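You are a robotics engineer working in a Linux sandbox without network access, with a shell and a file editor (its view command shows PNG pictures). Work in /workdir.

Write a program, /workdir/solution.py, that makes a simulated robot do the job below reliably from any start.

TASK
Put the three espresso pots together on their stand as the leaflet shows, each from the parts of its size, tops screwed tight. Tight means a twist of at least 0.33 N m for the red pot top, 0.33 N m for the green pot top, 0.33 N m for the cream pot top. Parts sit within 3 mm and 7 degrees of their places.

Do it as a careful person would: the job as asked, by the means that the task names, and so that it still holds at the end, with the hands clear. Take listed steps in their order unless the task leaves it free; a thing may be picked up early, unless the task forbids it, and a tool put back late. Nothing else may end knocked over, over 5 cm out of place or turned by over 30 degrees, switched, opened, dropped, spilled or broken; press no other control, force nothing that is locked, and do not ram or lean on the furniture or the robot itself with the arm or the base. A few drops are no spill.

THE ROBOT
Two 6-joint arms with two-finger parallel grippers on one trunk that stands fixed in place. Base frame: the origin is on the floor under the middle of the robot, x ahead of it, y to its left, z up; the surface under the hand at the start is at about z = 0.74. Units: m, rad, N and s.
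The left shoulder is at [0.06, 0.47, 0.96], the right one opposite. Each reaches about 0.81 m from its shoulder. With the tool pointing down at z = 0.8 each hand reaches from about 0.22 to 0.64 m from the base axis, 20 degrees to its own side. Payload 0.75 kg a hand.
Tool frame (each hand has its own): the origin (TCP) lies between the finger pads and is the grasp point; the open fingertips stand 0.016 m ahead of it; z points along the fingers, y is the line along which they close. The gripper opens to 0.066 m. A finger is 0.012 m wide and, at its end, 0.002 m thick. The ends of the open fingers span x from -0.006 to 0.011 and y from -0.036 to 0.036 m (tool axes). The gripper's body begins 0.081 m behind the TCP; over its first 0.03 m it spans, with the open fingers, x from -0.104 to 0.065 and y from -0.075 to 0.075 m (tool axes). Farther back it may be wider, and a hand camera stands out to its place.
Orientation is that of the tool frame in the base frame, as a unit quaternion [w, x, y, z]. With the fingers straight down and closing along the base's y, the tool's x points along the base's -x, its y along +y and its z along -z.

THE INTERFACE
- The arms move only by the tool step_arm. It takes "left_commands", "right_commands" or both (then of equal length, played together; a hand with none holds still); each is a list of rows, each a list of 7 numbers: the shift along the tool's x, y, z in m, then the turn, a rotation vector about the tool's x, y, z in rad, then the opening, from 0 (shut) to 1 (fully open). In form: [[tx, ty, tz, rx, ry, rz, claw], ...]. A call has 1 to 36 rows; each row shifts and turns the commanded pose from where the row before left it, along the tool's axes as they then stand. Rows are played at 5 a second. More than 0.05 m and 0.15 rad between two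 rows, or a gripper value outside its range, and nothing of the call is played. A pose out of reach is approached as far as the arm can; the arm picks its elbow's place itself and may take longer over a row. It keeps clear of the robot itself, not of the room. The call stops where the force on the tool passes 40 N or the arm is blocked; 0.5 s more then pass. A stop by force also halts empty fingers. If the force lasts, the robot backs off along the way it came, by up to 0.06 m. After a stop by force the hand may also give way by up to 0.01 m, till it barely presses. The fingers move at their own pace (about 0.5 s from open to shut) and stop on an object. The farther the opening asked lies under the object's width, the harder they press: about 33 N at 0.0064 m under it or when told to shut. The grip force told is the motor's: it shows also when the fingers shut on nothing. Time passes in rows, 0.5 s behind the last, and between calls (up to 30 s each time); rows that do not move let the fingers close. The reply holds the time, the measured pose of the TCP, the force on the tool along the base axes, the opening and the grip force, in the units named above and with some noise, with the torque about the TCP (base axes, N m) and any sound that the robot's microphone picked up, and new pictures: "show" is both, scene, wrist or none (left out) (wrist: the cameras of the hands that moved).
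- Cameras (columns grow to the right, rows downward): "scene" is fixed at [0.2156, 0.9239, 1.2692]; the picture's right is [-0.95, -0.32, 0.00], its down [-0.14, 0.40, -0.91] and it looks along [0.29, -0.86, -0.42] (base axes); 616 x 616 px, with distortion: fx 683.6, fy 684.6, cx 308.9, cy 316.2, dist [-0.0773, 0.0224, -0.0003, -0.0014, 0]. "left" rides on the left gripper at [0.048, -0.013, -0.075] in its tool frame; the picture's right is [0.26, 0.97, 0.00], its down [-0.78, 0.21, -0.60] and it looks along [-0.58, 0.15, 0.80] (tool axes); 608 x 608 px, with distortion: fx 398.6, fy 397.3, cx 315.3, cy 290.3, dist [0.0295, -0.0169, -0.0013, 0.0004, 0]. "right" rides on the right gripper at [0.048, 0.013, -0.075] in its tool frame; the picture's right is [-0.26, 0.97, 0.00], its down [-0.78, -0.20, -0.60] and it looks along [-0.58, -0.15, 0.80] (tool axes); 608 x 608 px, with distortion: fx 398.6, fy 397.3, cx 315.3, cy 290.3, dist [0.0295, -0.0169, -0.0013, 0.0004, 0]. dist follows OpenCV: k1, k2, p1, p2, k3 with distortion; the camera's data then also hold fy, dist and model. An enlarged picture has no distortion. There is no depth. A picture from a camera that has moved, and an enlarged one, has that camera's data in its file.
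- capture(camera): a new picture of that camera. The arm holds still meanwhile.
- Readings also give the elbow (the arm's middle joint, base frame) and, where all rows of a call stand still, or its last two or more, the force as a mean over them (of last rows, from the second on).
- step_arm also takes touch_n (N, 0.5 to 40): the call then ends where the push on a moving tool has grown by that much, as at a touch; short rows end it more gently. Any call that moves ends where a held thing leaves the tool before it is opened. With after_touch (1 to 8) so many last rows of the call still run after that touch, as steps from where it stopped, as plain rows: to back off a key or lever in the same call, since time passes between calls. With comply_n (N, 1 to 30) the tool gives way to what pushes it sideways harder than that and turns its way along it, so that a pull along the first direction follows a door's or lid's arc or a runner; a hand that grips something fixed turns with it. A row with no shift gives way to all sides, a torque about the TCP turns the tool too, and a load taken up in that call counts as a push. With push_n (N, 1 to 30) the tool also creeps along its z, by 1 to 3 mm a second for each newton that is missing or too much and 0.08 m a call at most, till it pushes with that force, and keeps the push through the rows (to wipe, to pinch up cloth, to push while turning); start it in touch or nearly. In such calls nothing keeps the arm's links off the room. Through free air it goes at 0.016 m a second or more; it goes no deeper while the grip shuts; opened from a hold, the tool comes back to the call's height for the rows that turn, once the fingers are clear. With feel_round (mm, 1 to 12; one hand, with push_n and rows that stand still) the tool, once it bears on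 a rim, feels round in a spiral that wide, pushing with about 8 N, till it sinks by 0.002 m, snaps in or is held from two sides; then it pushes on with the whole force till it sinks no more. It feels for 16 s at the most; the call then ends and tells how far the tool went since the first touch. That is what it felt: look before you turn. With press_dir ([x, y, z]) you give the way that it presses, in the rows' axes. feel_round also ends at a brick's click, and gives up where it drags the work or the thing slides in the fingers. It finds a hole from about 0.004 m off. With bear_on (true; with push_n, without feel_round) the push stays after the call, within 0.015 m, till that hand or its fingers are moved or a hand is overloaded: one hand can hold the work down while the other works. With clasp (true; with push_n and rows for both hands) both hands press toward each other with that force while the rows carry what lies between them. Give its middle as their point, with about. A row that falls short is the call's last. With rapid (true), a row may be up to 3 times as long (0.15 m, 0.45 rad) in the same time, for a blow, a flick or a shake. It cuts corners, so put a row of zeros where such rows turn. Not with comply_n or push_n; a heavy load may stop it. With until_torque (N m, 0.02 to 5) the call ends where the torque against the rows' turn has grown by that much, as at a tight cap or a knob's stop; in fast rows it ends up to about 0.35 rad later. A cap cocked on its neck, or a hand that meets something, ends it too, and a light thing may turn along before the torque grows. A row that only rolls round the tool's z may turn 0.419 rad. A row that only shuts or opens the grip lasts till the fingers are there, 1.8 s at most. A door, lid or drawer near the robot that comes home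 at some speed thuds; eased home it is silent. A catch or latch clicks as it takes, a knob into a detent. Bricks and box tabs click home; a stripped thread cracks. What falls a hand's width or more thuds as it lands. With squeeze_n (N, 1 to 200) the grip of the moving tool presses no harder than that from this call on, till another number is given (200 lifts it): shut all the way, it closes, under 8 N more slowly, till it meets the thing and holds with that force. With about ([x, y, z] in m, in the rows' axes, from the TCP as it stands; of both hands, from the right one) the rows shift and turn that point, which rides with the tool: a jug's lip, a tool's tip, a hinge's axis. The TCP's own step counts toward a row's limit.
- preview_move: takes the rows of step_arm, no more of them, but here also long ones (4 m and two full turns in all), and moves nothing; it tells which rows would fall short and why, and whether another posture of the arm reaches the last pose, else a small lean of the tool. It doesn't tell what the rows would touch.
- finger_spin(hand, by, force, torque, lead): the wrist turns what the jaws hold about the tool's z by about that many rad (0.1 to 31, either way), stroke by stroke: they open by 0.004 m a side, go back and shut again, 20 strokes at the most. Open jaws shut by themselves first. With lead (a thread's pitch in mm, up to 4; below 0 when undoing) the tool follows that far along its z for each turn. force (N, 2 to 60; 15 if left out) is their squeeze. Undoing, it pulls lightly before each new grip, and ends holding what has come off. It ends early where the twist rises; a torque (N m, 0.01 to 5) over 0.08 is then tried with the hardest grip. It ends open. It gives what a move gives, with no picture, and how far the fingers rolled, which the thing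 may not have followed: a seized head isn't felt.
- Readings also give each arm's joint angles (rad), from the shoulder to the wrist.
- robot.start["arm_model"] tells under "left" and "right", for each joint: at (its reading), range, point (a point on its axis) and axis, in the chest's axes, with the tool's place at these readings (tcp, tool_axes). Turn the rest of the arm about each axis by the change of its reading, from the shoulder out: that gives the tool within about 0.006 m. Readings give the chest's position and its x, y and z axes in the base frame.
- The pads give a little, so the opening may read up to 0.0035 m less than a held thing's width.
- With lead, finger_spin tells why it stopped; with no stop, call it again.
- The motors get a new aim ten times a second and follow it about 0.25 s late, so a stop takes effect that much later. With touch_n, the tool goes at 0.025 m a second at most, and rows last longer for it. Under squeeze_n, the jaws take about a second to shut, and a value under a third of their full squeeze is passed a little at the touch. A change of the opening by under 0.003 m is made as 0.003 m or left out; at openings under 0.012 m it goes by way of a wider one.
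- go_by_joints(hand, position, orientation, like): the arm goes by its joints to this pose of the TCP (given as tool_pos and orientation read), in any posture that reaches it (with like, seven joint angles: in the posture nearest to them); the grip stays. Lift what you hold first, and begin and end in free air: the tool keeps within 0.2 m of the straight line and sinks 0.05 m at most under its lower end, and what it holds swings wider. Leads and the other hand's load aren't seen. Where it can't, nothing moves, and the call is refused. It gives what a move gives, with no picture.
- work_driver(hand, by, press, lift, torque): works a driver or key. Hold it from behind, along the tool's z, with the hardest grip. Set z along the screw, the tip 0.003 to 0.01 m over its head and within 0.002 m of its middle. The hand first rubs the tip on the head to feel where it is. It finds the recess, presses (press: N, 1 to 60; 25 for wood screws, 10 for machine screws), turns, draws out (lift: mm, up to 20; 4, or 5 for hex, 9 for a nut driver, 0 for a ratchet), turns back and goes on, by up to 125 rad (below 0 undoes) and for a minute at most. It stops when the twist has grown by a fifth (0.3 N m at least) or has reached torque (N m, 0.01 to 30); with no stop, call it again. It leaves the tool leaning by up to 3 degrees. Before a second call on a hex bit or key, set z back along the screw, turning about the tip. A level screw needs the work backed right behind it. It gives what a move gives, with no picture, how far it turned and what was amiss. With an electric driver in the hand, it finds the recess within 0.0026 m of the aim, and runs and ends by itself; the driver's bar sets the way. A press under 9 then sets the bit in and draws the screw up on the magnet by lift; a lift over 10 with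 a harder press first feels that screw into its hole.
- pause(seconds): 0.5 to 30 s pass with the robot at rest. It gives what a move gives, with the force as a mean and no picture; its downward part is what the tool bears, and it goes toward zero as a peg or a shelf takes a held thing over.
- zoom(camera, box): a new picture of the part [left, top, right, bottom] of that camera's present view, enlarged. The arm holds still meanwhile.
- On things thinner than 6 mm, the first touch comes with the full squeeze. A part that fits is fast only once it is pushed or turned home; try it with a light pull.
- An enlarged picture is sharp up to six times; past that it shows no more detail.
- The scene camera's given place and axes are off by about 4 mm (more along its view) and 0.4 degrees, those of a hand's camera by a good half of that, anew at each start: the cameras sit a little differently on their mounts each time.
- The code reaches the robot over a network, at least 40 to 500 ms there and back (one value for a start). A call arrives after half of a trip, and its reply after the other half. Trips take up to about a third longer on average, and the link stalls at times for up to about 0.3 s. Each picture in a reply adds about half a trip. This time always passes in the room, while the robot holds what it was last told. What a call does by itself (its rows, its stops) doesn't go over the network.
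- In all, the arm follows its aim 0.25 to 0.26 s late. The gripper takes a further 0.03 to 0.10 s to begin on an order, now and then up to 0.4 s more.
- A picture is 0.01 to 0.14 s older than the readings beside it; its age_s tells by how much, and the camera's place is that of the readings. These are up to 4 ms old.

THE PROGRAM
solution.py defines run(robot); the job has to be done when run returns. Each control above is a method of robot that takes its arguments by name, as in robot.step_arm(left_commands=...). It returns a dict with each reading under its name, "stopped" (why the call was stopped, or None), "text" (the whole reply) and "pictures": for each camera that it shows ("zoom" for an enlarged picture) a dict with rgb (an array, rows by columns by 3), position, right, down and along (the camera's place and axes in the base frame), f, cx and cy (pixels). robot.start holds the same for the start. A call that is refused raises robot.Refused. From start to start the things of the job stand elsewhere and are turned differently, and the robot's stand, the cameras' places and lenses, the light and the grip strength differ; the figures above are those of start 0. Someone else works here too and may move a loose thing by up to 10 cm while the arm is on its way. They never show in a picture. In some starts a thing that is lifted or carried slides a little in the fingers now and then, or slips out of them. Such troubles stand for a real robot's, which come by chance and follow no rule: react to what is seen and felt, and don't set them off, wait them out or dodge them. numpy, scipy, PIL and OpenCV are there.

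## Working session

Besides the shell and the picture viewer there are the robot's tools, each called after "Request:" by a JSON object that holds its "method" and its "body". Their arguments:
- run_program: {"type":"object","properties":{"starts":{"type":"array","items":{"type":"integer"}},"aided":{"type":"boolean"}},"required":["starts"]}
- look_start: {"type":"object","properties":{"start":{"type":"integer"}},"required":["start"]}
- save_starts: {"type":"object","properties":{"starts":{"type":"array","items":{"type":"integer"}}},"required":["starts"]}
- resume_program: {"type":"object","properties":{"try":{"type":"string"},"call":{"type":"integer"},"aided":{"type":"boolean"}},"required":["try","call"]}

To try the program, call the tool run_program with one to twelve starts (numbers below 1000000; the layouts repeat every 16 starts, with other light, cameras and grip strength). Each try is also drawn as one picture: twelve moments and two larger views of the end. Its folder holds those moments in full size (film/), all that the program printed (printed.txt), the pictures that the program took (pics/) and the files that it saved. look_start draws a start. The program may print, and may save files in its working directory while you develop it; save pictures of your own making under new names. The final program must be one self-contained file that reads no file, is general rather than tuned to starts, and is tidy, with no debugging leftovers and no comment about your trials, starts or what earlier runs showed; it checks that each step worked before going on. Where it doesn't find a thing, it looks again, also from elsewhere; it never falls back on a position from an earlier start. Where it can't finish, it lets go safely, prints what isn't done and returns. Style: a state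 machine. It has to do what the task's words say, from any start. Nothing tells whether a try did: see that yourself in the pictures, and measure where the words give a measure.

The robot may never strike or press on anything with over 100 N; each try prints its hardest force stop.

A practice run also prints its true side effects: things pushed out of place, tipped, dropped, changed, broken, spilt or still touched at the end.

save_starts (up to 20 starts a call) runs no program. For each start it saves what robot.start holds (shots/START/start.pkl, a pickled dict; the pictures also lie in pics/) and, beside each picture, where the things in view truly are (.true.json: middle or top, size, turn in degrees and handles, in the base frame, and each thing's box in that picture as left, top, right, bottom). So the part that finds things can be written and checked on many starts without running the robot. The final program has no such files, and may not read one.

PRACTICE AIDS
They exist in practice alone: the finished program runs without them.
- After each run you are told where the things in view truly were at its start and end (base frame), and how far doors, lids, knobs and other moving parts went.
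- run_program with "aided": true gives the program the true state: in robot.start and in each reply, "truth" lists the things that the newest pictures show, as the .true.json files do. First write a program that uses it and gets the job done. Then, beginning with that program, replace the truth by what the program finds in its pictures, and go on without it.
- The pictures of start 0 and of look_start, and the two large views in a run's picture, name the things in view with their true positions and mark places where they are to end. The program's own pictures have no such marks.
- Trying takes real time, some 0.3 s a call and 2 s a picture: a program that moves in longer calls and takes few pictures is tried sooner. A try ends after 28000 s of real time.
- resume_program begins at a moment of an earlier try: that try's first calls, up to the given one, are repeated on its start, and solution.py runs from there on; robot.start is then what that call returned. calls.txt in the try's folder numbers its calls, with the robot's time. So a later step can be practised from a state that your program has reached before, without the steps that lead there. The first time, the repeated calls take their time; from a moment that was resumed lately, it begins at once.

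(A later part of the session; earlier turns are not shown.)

```bash
cd /workdir && ls && wc -l src/*.py *.py && cat src/10_base.py src/20_arm.py
```

```text
__pycache__
build.sh
cal2.py
cal3.pkl
cal3.py
dev.py
devlib.py
dv.py
e1.py
e2.py
e_top.py
exp.py
expl.py
fing.py
fitstand.py
fs2.py
hy.py
kin.py
lag.pkl
lag0.py
lag1.py
lag2.py
leans.py
lib.py
m0.py
mock.py
mont.py
pics
quant.py
runs
shots
shp.py
side.py
solution.py
src
st.py
st2.py
stand0.pkl
stand1.pkl
start0
stiff.py
sv.py
t_cup.py
t_leaf.py
t_ring.py
t_stand.py
t_top.py
t_ver.py
t_ver2.py
t_wall.py
tp.pkl
tp.py
tp2.py
tq.py
truth.py
v
vis.py
zs.py
    83 src/10_base.py
   220 src/20_arm.py
   171 src/30_vision.py
   145 src/40_shapes.py
    76 src/45_search.py
   101 src/50_hand.py
     8 cal2.py
    34 cal3.py
    60 dev.py
    48 devlib.py
    26 dv.py
    19 e1.py
    27 e2.py
    28 e_top.py
    32 exp.py
   104 expl.py
    43 fing.py
    72 fitstand.py
    15 fs2.py
    11 hy.py
    30 kin.py
    22 lag0.py
    29 lag1.py
    12 lag2.py
    15 leans.py
   796 lib.py
     7 m0.py
    35 mock.py
    15 mont.py
    32 quant.py
    46 shp.py
    17 side.py
   796 solution.py
    12 st.py
     7 st2.py
    20 stiff.py
    17 sv.py
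    21 t_cup.py
    20 t_leaf.py
    21 t_ring.py
     8 t_stand.py
    20 t_top.py
    35 t_ver.py
     9 t_ver2.py
     9 t_wall.py
    23 tp.py
    18 tp2.py
    11 tq.py
     6 truth.py
    61 vis.py
     7 zs.py
  3500 total
import itertools

import cv2
import numpy as np
from scipy import fft, special
from scipy.spatial.transform import Rotation

MM = 0.001
DEG = np.pi / 180
X, Y, Z = 0, 1, 2
TABLE = 0.74
BOARD = TABLE + 8 * MM


class Trouble(Exception):
    """A step did not have the outcome that it should have."""


# ---------------------------------------------------------------- geometry

def turn(axis, angle):
    """Pose (4 x 4) turned about a coordinate axis; an array of angles gives an array of poses."""
    angle = np.asarray(angle, float)
    pose = np.zeros(angle.shape + (4, 4)) + np.eye(4)
    i, j = (axis + 1) % 3, (axis + 2) % 3
    pose[..., i, i] = pose[..., j, j] = np.cos(angle)
    pose[..., j, i] = np.sin(angle)
    pose[..., i, j] = -np.sin(angle)
    return pose


def shift(x=0.0, y=0.0, z=0.0):
    pose = np.eye(4)
    pose[:3, 3] = x, y, z
    return pose


def nudged(pose, step):
    """The pose shifted by step[:3] and turned about its own origin by step[3:], in the outer axes."""
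    result = pose.copy()
    result[:3, 3] += step[:3]
    result[:3, :3] = cv2.Rodrigues(np.array(step[3:6], float))[0] @ pose[:3, :3]
    return result


def between(first, second):
    """The step that nudges the first pose into the second."""
    twist = Rotation.from_matrix(second[:3, :3] @ first[:3, :3].T).as_rotvec()
    return np.r_[second[:3, 3] - first[:3, 3], twist]


def inverse(pose):
    return np.linalg.inv(pose)


def apply(pose, points):
    return np.asarray(points) @ np.swapaxes(pose[..., :3, :3], -1, -2) + (
        pose[..., None, :3, 3] if pose.ndim > 2 else pose[:3, 3])


def length(vectors):
    return np.linalg.norm(vectors, axis=-1)


def unit(vectors):
    return vectors / (length(vectors)[..., None] + 1e-12)


def wrapped(angle, period=2 * np.pi):
    return (angle + period / 2) % period - period / 2


def tilt_of(pose):
    return np.arccos(np.clip(pose[2, 2], -1, 1))


def yaw_of(pose):
    return np.arctan2(pose[1, 0] - pose[0, 1], pose[0, 0] + pose[1, 1])


def tool_down(heading, lean=0.0):
    """Tool pose with the fingers down, leant toward the heading and closing across it."""
    return turn(Z, heading) @ turn(Y, np.pi - lean)


# ---------------------------------------------------------------- the arms

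UPPER_ARM, FOREARM, HAND, ELBOW_BEND = 0.3059, 0.3001, 0.1998, 0.196
FULL_OPENING = 66 * MM
REAL_JOINTS = [0, 1, 3, 4, 5, 6]
JOINT_RANGE = np.array([[-3.0, -1.7, 0.5, -2.95, 0.25, -3.0], [3.0, 1.17, 3.0, 2.95, 2.14, 3.0]])
LAG = np.array([[-2, 0, -7, -1, -5, -2], [2, 6, 1, 1, -1, 2]]) * 1e-3
SHOULDER_LAG_PER_LEVER = np.array([-0.09, -0.025])
STEP_DOUBT = np.array([1.2, 1.5, 2.5, 2, 2.5, 3]) * 1e-3
REVERSAL_DOUBT = np.array([1.6, 9, 4, 2.2, 3.2, 3.5]) * 1e-3


class Arm:
    """Kinematics of one arm, and moves that allow for the sag and friction of its soft joints.

    Joint vectors are as the motors read them. Poses are true ones: they include the joint
    offsets, the flex and the base's misplacement that the calibration has found.
    """

    def __init__(self, robot, side):
        self.robot, self.side = robot, side
        self.mirror = -1 if side == "left" else 1
        self.signs = np.array([self.mirror, 1, 1, self.mirror, 1, self.mirror])
        start = robot.start
        self.shoulder = np.add(start["arm_model"][side]["point"][1], start["chest position"])
        self.offsets, self.flex, self.base = np.zeros(6), np.zeros(6), np.eye(4)
        self.trim = np.zeros(6)
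        self.rising = np.ones(6, bool)
        self.claw = 1.0
        self.read(start)
        self.aim = self.q.copy()
        tool = self.frames(self.q)[5]
        self.mount = inverse(tool) @ camera_pose(start["pictures"][side])

    def frames(self, q):
        """The frame of each joint; the last is the tool's."""
        q = np.asarray(q)
        waist = shift(*self.shoulder) @ turn(Z, q[..., 0])
        upper = waist @ turn(Y, q[..., 1] + ELBOW_BEND)
        fore = upper @ shift(z=UPPER_ARM) @ turn(Y, q[..., 2] - ELBOW_BEND)
        roll = fore @ shift(z=FOREARM) @ turn(Z, q[..., 3])
        wrist = roll @ turn(Y, q[..., 4])
        return waist, upper, fore, roll, wrist, wrist @ shift(z=HAND) @ turn(Z, q[..., 5])

    def jacobian(self, q, point=(0, 0, 0)):
        """Motion of a point of the tool, and the tool's turn, per radian of each joint."""
        frames = self.frames(q)
        tip = (frames[5] @ shift(*point))[..., :3, 3]
        axes = np.stack([f[..., :3, k] for f, k in zip(frames, (Z, Y, Y, Z, Y, Z))], -2)
        levers = tip[..., None, :] - np.stack([f[..., :3, 3] for f in frames], -2)
        return np.swapaxes(np.concatenate([np.cross(axes, levers), axes], -1), -1, -2)

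    def levers(self, q):
        return -self.jacobian(q)[..., 2, :]

    def pose(self, q=None):
        q = self.q if q is None else q
        return self.base @ self.frames(q + self.offsets + self.flex * self.levers(q))[5]

    def solve(self, pose):
        """Joint angles of an ideal arm for a tool pose; NaN where it is out of reach."""
        wrist = pose[..., :3, 3] - HAND * pose[..., :3, 2] - self.shoulder
        waist = np.arctan2(wrist[..., 1], wrist[..., 0])
        out, up = np.hypot(wrist[..., 0], wrist[..., 1]), wrist[..., 2]
        cosine = (out ** 2 + up ** 2 - UPPER_ARM ** 2 - FOREARM ** 2) / (2 * UPPER_ARM * FOREARM)
        bend = np.arccos(np.where(np.abs(cosine) < 1, cosine, np.nan))
        upper = np.arctan2(out, up) - np.arctan2(FOREARM * np.sin(bend), UPPER_ARM + FOREARM * np.cos(bend))
        m = turn(Y, -upper - bend) @ turn(Z, -waist) @ pose
        return np.stack([waist, upper - ELBOW_BEND, bend + ELBOW_BEND,
                         np.arctan2(m[..., 1, 2], m[..., 0, 2]), np.arccos(np.clip(m[..., 2, 2], -1, 1)),
                         np.arctan2(m[..., 2, 1], -m[..., 2, 0])], -1)

    def joints(self, pose):
        """The readings at which the tool truly has this pose."""
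        q = self.solve(inverse(self.base) @ pose) - self.offsets
        return q - self.flex * self.levers(q)

    def margin(self, q):
        """How far joint vectors stay within the usable range; negative if they do not."""
        return np.nan_to_num(np.minimum(q - JOINT_RANGE[0], JOINT_RANGE[1] - q).min(-1), nan=-1.0)

    def read(self, reply):
        """Takes in the readings of a reply; the finely given TCP refines the coarse joint angles."""
        q = np.array(reply[self.side + "_joint angles"])[REAL_JOINTS] * self.signs
        slope = self.jacobian(q)[:3]
        miss = reply[self.side + "_tool_pos"] - self.frames(q)[5][:3, 3]
        self.q = q + slope.T @ np.linalg.solve(slope @ slope.T + 0.03 * np.eye(3), miss)
        self.opening = reply[self.side + "_opening"]
        self.reply = reply
        return reply

    def lag(self, q, rising):
        """How far the command has to lead the joints while each of them rises or falls."""
        lag = np.where(rising, LAG[1], LAG[0])
        lag[1] += SHOULDER_LAG_PER_LEVER[int(rising[1])] * self.levers(q)[1]
        return lag

    def rows(self, aims, claw):
        """Rows for step_arm that take the commanded pose through these joint vectors."""
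        rows = []
        poses = self.frames(np.vstack([self.aim, aims]))[5]
        for last, pose in zip(poses, poses[1:]):
            step = between(last, pose)
            count = int(max(length(step[:3]) / 0.049, length(step[3:]) / 0.148)) + 1
            for k in range(count):
                axes = nudged(last, step * k / count)[:3, :3]
                rows.append([*(step[:3] @ axes / count), *(step[3:] @ axes / count), claw])
        self.aim = np.array(aims[-1])
        return np.array(rows).tolist()

    def send(self, aims, **options):
        rows = self.rows(aims, self.claw)
        for first in range(0, len(rows), 36):
            command = {self.side + "_commands": rows[first:first + 36]}
            reply = self.read(self.robot.step_arm(**command, **options))
            if reply["stopped"]:
                self.aim, self.trim, self.rising[1] = self.q.copy(), np.zeros(6), True
                raise Trouble(f"the {self.side} arm was stopped: {reply['stopped']}")
        return reply

    def synchronise(self):
        """Makes the commanded pose known again by sending the arm to where it already is."""
        self.aim = self.q + self.lag(self.q, np.array([1, 0, 0, 1, 0, 1], bool)) * 0.7
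        pose = self.frames(self.aim)[5]
        x, y, z, w = Rotation.from_matrix(pose[:3, :3]).as_quat()
        self.read(self.robot.go_by_joints(hand=self.side, position=pose[:3, 3].tolist(), orientation=[w, x, y, z],
                                          like=self.reply[self.side + "_joint angles"]))

    def paced(self, path, speed):
        """One joint vector a row along the path, with a gentle start and end."""
        poses = self.frames(path)[5]
        turned = length(np.diff(poses[:, :3, :3], axis=0).reshape(-1, 9)) / np.sqrt(2)
        cost = np.max([length(np.diff(poses[:, :3, 3], axis=0)) / 0.04, turned / 0.125,
                       np.abs(np.diff(path, axis=0)).max(1) / 0.2], axis=0) / speed
        cost = np.r_[0, np.cumsum(cost + 1e-9)]
        count = int(np.ceil(cost[-1] + 1.4))
        steps = np.minimum(np.minimum(np.arange(count), np.arange(count)[::-1]) + 1.0, 2.5)
        moments = np.cumsum(steps) / steps.sum() * cost[-1]
        return np.stack([np.interp(moments, cost, column) for column in path.T], 1)

    def follow(self, path, speed=1.0, rest=0, free=True):
        """Moves along a path of joint vectors. In free air, the lag that is left trims the next move."""
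        if self.margin(path[1:]).min() < -0.04:
            raise Trouble(f"a pose is out of the {self.side} arm's reach")
        points = self.paced(path, speed)
        aims = []
        for step, q in zip(np.diff(np.vstack([path[0], points]), axis=0), points):
            self.rising = np.where(np.abs(step) > 3e-4, step > 0, self.rising)
            self.trim = self.trim * np.exp(-np.abs(step).max() / 0.2)
            aims.append(q + self.lag(q, self.rising) + self.trim)
        self.send(aims + aims[-1:] * rest)
        if free:
            self.learn_trim()

    def learn_trim(self):
        self.trim = np.clip(self.aim - self.q - self.lag(self.q, self.rising), -0.025, 0.025)

    def straight(self, *poses):
        """Joint path along straight lines from the present pose through the poses."""
        corners = [self.pose(), *poses]
        return self.joints(np.array([corners[0]] + [
            nudged(a, between(a, b) * share) for a, b in zip(corners, corners[1:]) for share in np.linspace(0.1, 1, 10)]))

    def glide(self, *poses, **options):
        self.follow(self.straight(*poses), **options)

    def miss(self, pose, point):
        """The step that takes a point of the tool to where this pose has it."""
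        return between(self.pose() @ shift(*point), pose @ shift(*point))

    def inch(self, step, point, scale):
        """A small step of a point of the tool, by the joints that are the least likely to stick or jump."""
        slope, wanted = self.jacobian(self.q, point) / scale[:, None], step / scale
        best, least = np.zeros(6), np.inf
        for chosen in map(np.array, itertools.product((False, True), repeat=6)):
            if chosen.any():
                change = np.zeros(6)
                change[chosen] = np.linalg.lstsq(slope[:, chosen], wanted, rcond=None)[0]
                doubt = np.where((change > 0) == self.rising, STEP_DOUBT, REVERSAL_DOUBT) + 0.1 * np.abs(change)
                cost = np.sum((wanted - slope @ change) ** 2) + 0.5 * np.sum((doubt * length(slope.T))[chosen] ** 2)
                if cost < least:
                    best, least = change, cost
        rising = np.where(best != 0, best > 0, self.rising)
        aim = self.aim + best + self.lag(self.q, rising) - self.lag(self.q, self.rising)
        self.rising = rising
        self.send([aim])

    def settle(self, pose, point=(0, 0, 0), across=0.4 * MM, along=0.7 * MM, tries=8):
        """Inches through free air until a point of the tool is where this pose has it."""
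        scale = np.array([across, across, along, 0.015, 0.015, 0.03])
        for left in range(tries, -1, -1):
            miss = self.miss(pose, point)
            close = max(length(miss[:2]) / across, *np.abs(miss / scale)[2:]) < 1
            if close or not left:
                self.learn_trim()
                return close
            self.inch(miss, point, scale)

    def sink(self, pose, point, press=4 * MM, stride=3 * MM):
        """Lowers a point of the tool straight toward its place until it is held up; returns the height left."""
        scale = np.array([0.4 * MM, 0.4 * MM, 1 * MM, 0.02, 0.02, 0.04])
        owed = 0.0
        while True:
            miss = self.miss(pose, point)
            if owed > press or miss[Z] > press / 2:
                return -miss[Z]
            self.inch(np.r_[miss[:2], -stride, miss[3:]], point, scale)
            owed = max(0.0, 0.75 * owed + stride - (self.miss(pose, point)[Z] - miss[Z]))

    def grip(self, opening, rest=2, **options):
        self.claw = float(np.clip(opening / FULL_OPENING, 0, 1))
        return self.send([self.aim] * (1 + rest), **options)


def camera_pose(picture):
    pose = shift(*picture["position"])
    pose[:3, :3] = Rotation.from_matrix(np.array([picture[k] for k in ("right", "down", "along")]).T).as_matrix()
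    return pose
```

```bash
cd /workdir && cat src/30_vision.py src/40_shapes.py
```

```text
# ---------------------------------------------------------------- pictures and edge fitting

class View:
    """A picture with its camera's pose, and the part of it that the fingers cover."""

    def __init__(self, picture, pose):
        self.rgb, self.pose = picture["rgb"], pose
        self.focal = np.array([picture["f"], picture.get("fy", picture["f"])])
        self.centre = np.array([picture["cx"], picture["cy"]])
        self.distortion = np.array(picture.get("dist", np.zeros(5)), float)
        self.size = np.array(self.rgb.shape[1::-1])
        self.image, self.blurs = cv2.GaussianBlur(self.rgb.astype(np.float32), (0, 0), 0.8), {}
        self.covered = np.zeros(self.rgb.shape[:2], np.uint8)

    @property
    def eye(self):
        return self.pose[:3, 3]

    def project(self, points):
        local = (np.asarray(points) - self.eye) @ self.pose[:3, :3]
        depth = np.maximum(local[..., 2], 5 * MM)
        x, y = local[..., 0] / depth, local[..., 1] / depth
        k1, k2, p1, p2, k3 = self.distortion
        r2 = np.minimum(x * x + y * y, 2.0)
        gain = 1 + r2 * (k1 + r2 * (k2 + r2 * k3))
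        return np.stack([x * gain + 2 * p1 * x * y + p2 * (r2 + 2 * x * x),
                         y * gain + p1 * (r2 + 2 * y * y) + 2 * p2 * x * y], -1) * self.focal + self.centre

    def scale(self, point):
        """Pixels per metre at a point."""
        return self.focal[0] / max((point - self.eye) @ self.pose[:3, 2], 0.02)

    def blurred(self, width):
        level = max(0, round(np.log2(width)))
        if level not in self.blurs:
            self.blurs[level] = cv2.GaussianBlur(self.rgb, (0, 0), 0.6 * 2 ** level)
        return self.blurs[level]

    def cover(self, hulls):
        for hull in hulls:
            corners = np.clip(self.project(hull), -20000, 20000).astype(np.int32)
            cv2.fillConvexPoly(self.covered, cv2.convexHull(corners), 1)

    def shows(self, pixels):
        inside = np.all((pixels > 3) & (pixels < self.size - 4), axis=-1)
        index = np.clip(pixels, 0, self.size - 1).astype(int)
        return inside & (self.covered[index[..., 1], index[..., 0]] == 0)

    def sample(self, pixels, image=None):
        grid = np.asarray(pixels, np.float32)
        grid = grid if grid.ndim == 3 else grid[None]
        values = cv2.remap(self.image if image is None else image, grid[..., 0], grid[..., 1], cv2.INTER_LINEAR,
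                           borderMode=cv2.BORDER_REPLICATE).astype(np.float32)
        return values if np.ndim(pixels) == 3 else values[0]

    def find_edges(self, pixels, normals, signed, reach):
        """Offset along each normal to the likeliest edge within reach, and its strength."""
        steps = np.arange(-reach - 1.5, reach + 1.51, 0.5)
        line = pixels[:, None] + normals[:, None] * steps[:, None]
        side = normals[:, None, ::-1] * [1.5, -1.5]
        profile = sum(self.sample(line + k * side) for k in (-1, 0, 1)) / 3
        change = profile[:, 2:] - profile[:, :-2]
        slope = np.where(signed[:, None], change.mean(2), length(change) / np.sqrt(3))
        middle, steps = slope[:, 1:-1], steps[2:-2]
        peak = (middle >= slope[:, :-2]) & (middle > slope[:, 2:]) & (middle > 1.0)
        merit = np.where(peak, np.abs(middle) ** 0.7 * np.exp(-0.5 * (1.3 * steps / reach) ** 2), 0)
        row, best = np.arange(len(pixels)), merit.argmax(1)
        a, b, c = (slope[row, best + k] for k in range(3))
        return steps[best] + 0.25 * (a - c) / np.minimum(a - 2 * b + c, -1e-6), np.where(merit.max(1) > 0, b, 0)


class Outline:
    """The edges of a shape that one view should show, as points with normals in the picture.

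    A shape lists an edge point as nine numbers: its place, its tangent, and the direction
    of the brighter side (zero if that may be either).
    """

    def __init__(self, shape, pose, view, hiders=()):
        edges = shape.edges(apply(inverse(pose), view.eye))
        points = apply(pose, edges[:, :3])
        keep = view.shows(view.project(points))
        for hider in hiders:
            back = inverse(hider.pose)
            keep[keep] = ~hider.shape.hides(apply(back, points[keep]), apply(back, view.eye), 1 * MM)
        self.view, self.local = view, edges[keep, :3]
        self.pixels = view.project(points[keep])
        along, bright = (view.project(apply(pose, self.local + 1e-4 * edges[keep, k:k + 3])) - self.pixels
                         for k in (3, 6))
        self.normals = unit(along)[:, ::-1] * [1, -1]
        self.normals[(bright * self.normals).sum(1) < 0] *= -1
        self.signed = edges[keep, 6:].any(1)
        self.offsets, self.strengths = np.zeros((2, len(self.local)))

    def search(self, reach):
        if len(self.local):
            self.offsets, self.strengths = self.view.find_edges(self.pixels, self.normals, self.signed, reach)
        return self

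    def misses(self, pose):
        """Distances in pixels from the edges found to the shape at this pose."""
        return ((self.view.project(apply(pose, self.local)) - self.pixels) * self.normals).sum(1) - self.offsets


def slid(shape, pose, views, reach, hiders=(), axes=np.eye(3)):
    """The pose slid along the first two axes to where the views show the shape's edges best, and that merit."""
    step = max(0.5 * MM, reach / 16)
    grid = np.array(list(itertools.product(np.arange(-reach, reach + step / 2, step), repeat=2)))
    merit, count = np.zeros(len(grid)), 10
    for view in views:
        outline = Outline(shape, pose, view, hiders)
        if len(outline.local):
            points, width = apply(pose, outline.local), max(1.0, step * view.scale(pose[:3, 3]))
            slope = np.stack([view.project(points + MM * axes[:, k]) - outline.pixels for k in (X, Y)], 1) / MM
            pixels, across = outline.pixels[:, None] + grid @ slope, outline.normals[:, None] * width
            change = view.sample(pixels + across, view.blurred(width)) - view.sample(pixels - across, view.blurred(width))
            strength = np.where(outline.signed[:, None], change.mean(2), 0.8 * length(change) / np.sqrt(3))
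            merit += np.tanh(strength / 25).sum(0)
            count += len(points)
    best = np.argmax(merit * (1 - 0.1 * (length(grid) / reach) ** 2))
    return shift(*(axes[:, :2] @ grid[best])) @ pose, merit[best] / count


class Fit:
    """Pose of a shape that best matches the edges in some views, held near a prior by its spread.

    The spread gives standard deviations of a step (shift, turn) in the given axes.
    """

    def __init__(self, shape, prior, spread, views, reaches, hiders=(), start=None, axes=np.eye(3)):
        self.pose = prior if start is None else start
        stiffness = np.kron(np.eye(2), axes.T) / np.array(spread)[:, None]
        for reach in reaches:
            pixels = [max(1.5, reach * view.scale(self.pose[:3, 3])) for view in views]
            self.outlines = [Outline(shape, self.pose, v, hiders).search(p) for v, p in zip(views, pixels)]
            counts = [len(outline.local) for outline in self.outlines]
            soft = np.repeat(np.maximum(np.array(pixels) / 5, 0.5), counts)
            strengths = np.concatenate([outline.strengths for outline in self.outlines])
            trust = np.clip(strengths / 8, 0, 1) * 0.1 / soft ** 2
            slope = np.stack([self.misses(nudged(self.pose, step)) for step in np.eye(6) * 1e-6], 1)
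            slope = (slope - self.misses(self.pose)[:, None]) / 1e-6
            for width in (4, 2, 1, 1):
                misses = self.misses(self.pose)
                weights = trust / (1 + (misses / soft / width) ** 2) ** 1.5
                self.information = slope.T @ (slope * weights[:, None])
                pull = slope.T @ (weights * misses) + stiffness.T @ stiffness @ between(prior, self.pose)
                self.pose = nudged(self.pose, -np.linalg.solve(self.information + stiffness.T @ stiffness, pull))
        self.count = len(strengths)
        hits = np.clip(strengths / 5, 0, 1) * np.exp(-0.5 * (self.misses(self.pose) / (1.6 * soft)) ** 2)
        self.support = hits.sum() / (self.count + 10)

    def misses(self, pose):
        return np.concatenate([outline.misses(pose) for outline in self.outlines])


def line_edge(start, end, bright=(0, 0, 0), count=20):
    start, end = np.array(start, float), np.array(end, float)
    shares = (np.arange(count)[:, None] + 0.5) / count
    return np.hstack([start + shares * (end - start), np.tile([*unit(end - start), *bright], (count, 1))])


def ring_edge(radius, height, outward=0, upward=0, sides=0, count=60):
    """A level circle or polygon; the brighter side lies so far outward and upward of it."""
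    angle = (np.arange(count) + 0.5) * 2 * np.pi / count
    facing = angle - wrapped(angle - np.pi / sides, 2 * np.pi / sides) if sides else angle
    radius = radius * np.cos(np.pi / sides) / np.cos(angle - facing) if sides else radius
    cos, sin, one = np.cos(facing), np.sin(facing), np.ones(count)
    return np.stack([radius * np.cos(angle), radius * np.sin(angle), height * one, -sin, cos, 0 * one,
                     outward * cos, outward * sin, upward * one], 1)


# ---------------------------------------------------------------- shapes

class Fingers:
    """Both fingers at an opening, in the tool frame. Lengths of one finger are in mm from its inner face."""

    TIP = np.array([3.0, 0, 16]) * MM
    BLADE = [(-1.8, 0, 16), (7.8, 0, 16), (7.8, 2.2, 16), (-1.8, 2.2, 16),
             (-19, 4.7, -32), (-19, 23, -32), (22, 4.7, -32), (18, 23, -32)]
    KNUCKLE = [(x, y, z) for y in (4.7, 25) for x, z in ((-19, -32), (24, -32), (33, -42), (33, -56), (20, -70), (-27, -58))]

    def __init__(self, opening):
        self.opening = opening

    def both(self, points):
        points = np.array(points) * MM + [0, self.opening / 2, 0]
        return points, points * [1, -1, 1]

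    def hulls(self, margin=0.7 * MM):
        return [hull + margin * np.sign(hull - hull.mean(0)) for hull in self.both(self.BLADE) + self.both(self.KNUCKLE)]

    def edges(self, eye):
        corners = self.both([(4.7, 0, 16), (-0.7, 0, 16), (-2.6, 0.2, 13.7), (-18.3, 4.56, -30),
                             (8.42, 2.95, 14), (13.25, 13.42, -10)])
        return np.vstack([edge for side, c in zip((1, -1), corners) for edge in (
            line_edge(c[0], c[1], (0, -side, 1), 10), line_edge(c[2], c[3], (-1, -side, 0), 30),
            line_edge(c[4], c[5], (0, side, 1), 30))])


class Stand:
    """The board with its three ring seats; the origin lies under its middle."""

    HALF = np.array([125, 108.5]) * MM
    DECK, RING_TOP, RING_WALL, BEVEL = 12 * MM, 18 * MM, 4.5 * MM, 0.75 * MM
    SEATS = np.array([(-72.0, -55.25), (68.27, -53.25), (0.17, 55.13)]) * MM
    OUTER = np.array([37.6, 41.6, 45.6]) * MM

    def edges(self, eye):
        found = []
        for seat, outer in zip(self.SEATS, self.OUTER):
            for radius, facing in ((outer, 1), (outer - self.RING_WALL, -1)):
                for height, upward in ((self.RING_TOP - self.BEVEL, 1), (self.DECK + self.BEVEL, -1)):
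                    ring = ring_edge(radius, height, upward=upward)
                    outward = unit(ring[:, :2])
                    ring[:, :2] += seat
                    found.append(ring[facing * (outward * unit(eye - ring[:, :3])[:, :2]).sum(1) > 0.15])
        corners = np.array([(1, 1), (-1, 1), (-1, -1), (1, -1)]) * (self.HALF - 0.6 * MM)
        for a, b in zip(corners, np.roll(corners, -1, 0)):
            outward = unit(a + b)
            if outward @ (eye[:2] - a) < 0:
                found.append(line_edge([*a, self.DECK], [*b, self.DECK], [*outward, 0], 40))
        return np.vstack(found)


class Lathe:
    """A part that is round or ten-sided about its z axis, with the origin under its middle.

    All is given in mm. slices: (height, inner radius, outer radius) from bottom to top;
    faceted: the heights between which it is ten-sided; rims: (radius, height, outward, upward)
    as for ring_edge; flanks: (radius, height, radius, height, outward) of walls seen in outline;
    ribs: (radius, height, radius, height) of the edges between the ten sides.
    """

    def __init__(self, slices, rims, flanks=(), faceted=(0, 0), ribs=()):
        self.slices, self.faceted = np.array(slices) * MM, np.array(faceted) * MM
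        self.rims, self.flanks = rims, flanks
        self.height, self.radius = self.slices[-1, 0], self.slices[:, 2].max()
        self.levels = np.unique(np.r_[self.slices[:, 0], np.arange(0, self.height, 4 * MM)])
        corners = turn(Z, np.arange(10) * np.pi / 5)[:, :3, :3] * MM
        self.rings = np.vstack(
            [ring_edge(r * MM, z * MM, outward, upward, 10 * (faceted[0] < z < faceted[1])) for r, z, outward, upward in rims]
            + [line_edge(corner @ [r0, 0, z0], corner @ [r1, 0, z1], count=5) for r0, z0, r1, z1 in ribs for corner in corners])

    def walls(self, heights):
        return (np.interp(heights, self.slices[:, 0], self.slices[:, k]) for k in (1, 2))

    def hides(self, points, eye, margin):
        """Which points have this part between them and the eye."""
        rise = (eye[2] - points[:, 2:]) + 1e-9
        share = (self.levels - points[:, 2:]) / rise
        x, y = (points[:, k:k + 1] + share * (eye[k] - points[:, k:k + 1]) for k in (X, Y))
        facet = np.cos(wrapped(np.arctan2(y, x) - np.pi / 10, np.pi / 5)) / np.cos(np.pi / 10)
        radius = np.hypot(x, y) * np.where((self.levels > self.faceted[0]) & (self.levels < self.faceted[1]), facet, 1)
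        inner, outer = self.walls(self.levels)
        passed = (share < 1) & (share * np.abs(rise) > 0.3 * MM)
        outside, within = passed & (radius > outer + margin), passed & (radius < inner - margin)
        return (passed & ~outside & ~within).any(1) | (outside.any(1) & within.any(1))

    def edges(self, eye):
        found = [self.rings]
        bearing, distance = np.arctan2(eye[1], eye[0]), np.hypot(eye[0], eye[1])
        for r0, z0, r1, z1, outward in self.flanks:
            cosine = (r0 * MM + (eye[2] - z0 * MM) * (r1 - r0) / (z1 - z0)) / (distance + 1e-9)
            for angle in bearing + np.arccos(cosine) * np.array([1, -1]) if abs(cosine) < 1 else ():
                out = np.array([np.cos(angle), np.sin(angle), 0])
                found.append(line_edge((r0 * out + [0, 0, z0]) * MM, (r1 * out + [0, 0, z1]) * MM, outward * out, 6))
        found = np.vstack(found)
        return found[~self.hides(found[:, :3], eye, 0)]


def boiler_shape(size):
    neck, base, top = 22.65 + 4 * size, 32 + 4 * size, 50 + 8 * size
    return Lathe([(0, 0, base), (2.5, 0, base), (top - 14.1, neck - 4.4, neck + 1.5), (top - 14, neck - 4.4, neck + 2.4),
                  (top - 10.6, neck - 4.4, neck + 2.4), (top - 10.5, neck - 4.4, neck), (top, neck - 4.4, neck)],
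                 [(neck - 4.4, top, 1, 0), (neck, top, 0, 0), (neck + 2.4, top - 10.6, 0, 0), (base, 2.5, 0, 0)],
                 faceted=(-1, top - 14.05), ribs=[(base + 0.05, 2.5, neck + 1.55, top - 14.1)])


def basket_shape(size):
    flange, cup, top = 22 + 4 * size, 17 + 4 * size, 46 + 8 * size
    floor, neck = top - 17 - 2 * size, top - 29 - 3 * size
    return Lathe([(0, 0, 4.5), (neck, 0, 4.5), (floor, 0, cup), (floor + 0.1, cup - 1.2, cup), (top - 4.6, cup - 1.2, cup),
                  (top - 4.5, cup - 1.2, flange), (top - 3.5, cup - 1.2, flange), (top - 3.4, cup - 1.2, cup), (top, cup - 1.2, cup)],
                 [(cup - 1.2, top, 1, 0), (flange, top - 3.5, 0, 0), (cup, floor, 0, 0)],
                 [(4.5, 0, 4.5, neck, 0), (4.5, neck, cup, floor, 0), (cup, floor, cup, top - 5, 0)])


def gasket_shape(size):
    outer = 22.5 + 4 * size
    return Lathe([(0, outer - 4.5, outer), (3.5, outer - 4.5, outer)], [(outer, 3.5, -1, 0), (outer - 4.5, 3.5, 1, 0)])


def disc_shape(size):
    outer = 22.5 + 4 * size
    return Lathe([(0, 0, outer - 7.5), (2.9, 0, outer - 7.5), (3, 0, outer), (4, 0, outer)], [(outer - 0.15, 4, 0, 0)])


def top_shape(size):
    rim, waist, collar, top = 31.6 + 4 * size, 25 + 4 * size, 27.2 + 4 * size, 62 + 8 * size
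    return Lathe([(0, 0, collar), (14.5, 0, collar), (16.4, 0, waist), (16.5, waist - 2.6, waist), (top, rim - 2.6, rim)],
                 [(rim, top, 0, 0), (rim - 2.6, top, 1, 0), (collar, 0.3, 0, 0), (waist, 16.7, 0, 0)],
                 faceted=(16, top + 1), ribs=[(waist + 0.05, 17, rim + 0.05, top)])


def lid_shape(size):
    rim = 31 + 4 * size
    return Lathe([(0, 0, rim - 4.5), (4.9, 0, rim - 4.5), (5, 0, rim), (8.3, 0, rim), (17, 0, 5.5), (31, 0, 7.6), (33, 0, 4)],
                 [(rim, 8.3, 0, 0), (7.6, 31, 1, 0)], [(5.5, 18, 7.6, 31, 1)], faceted=(4.95, 15))


def cup_shape(size):
    outer, top = 19.2 + 4 * size, 27 + 8 * size
    return Lathe([(0, outer - 4, outer), (top, outer - 4, outer)], [(outer - 4, top, 1, 0), (outer, top, 0, 0), (outer, 0.3, 0, 0)],
                 [(outer, 0, outer, top, 0)])
```

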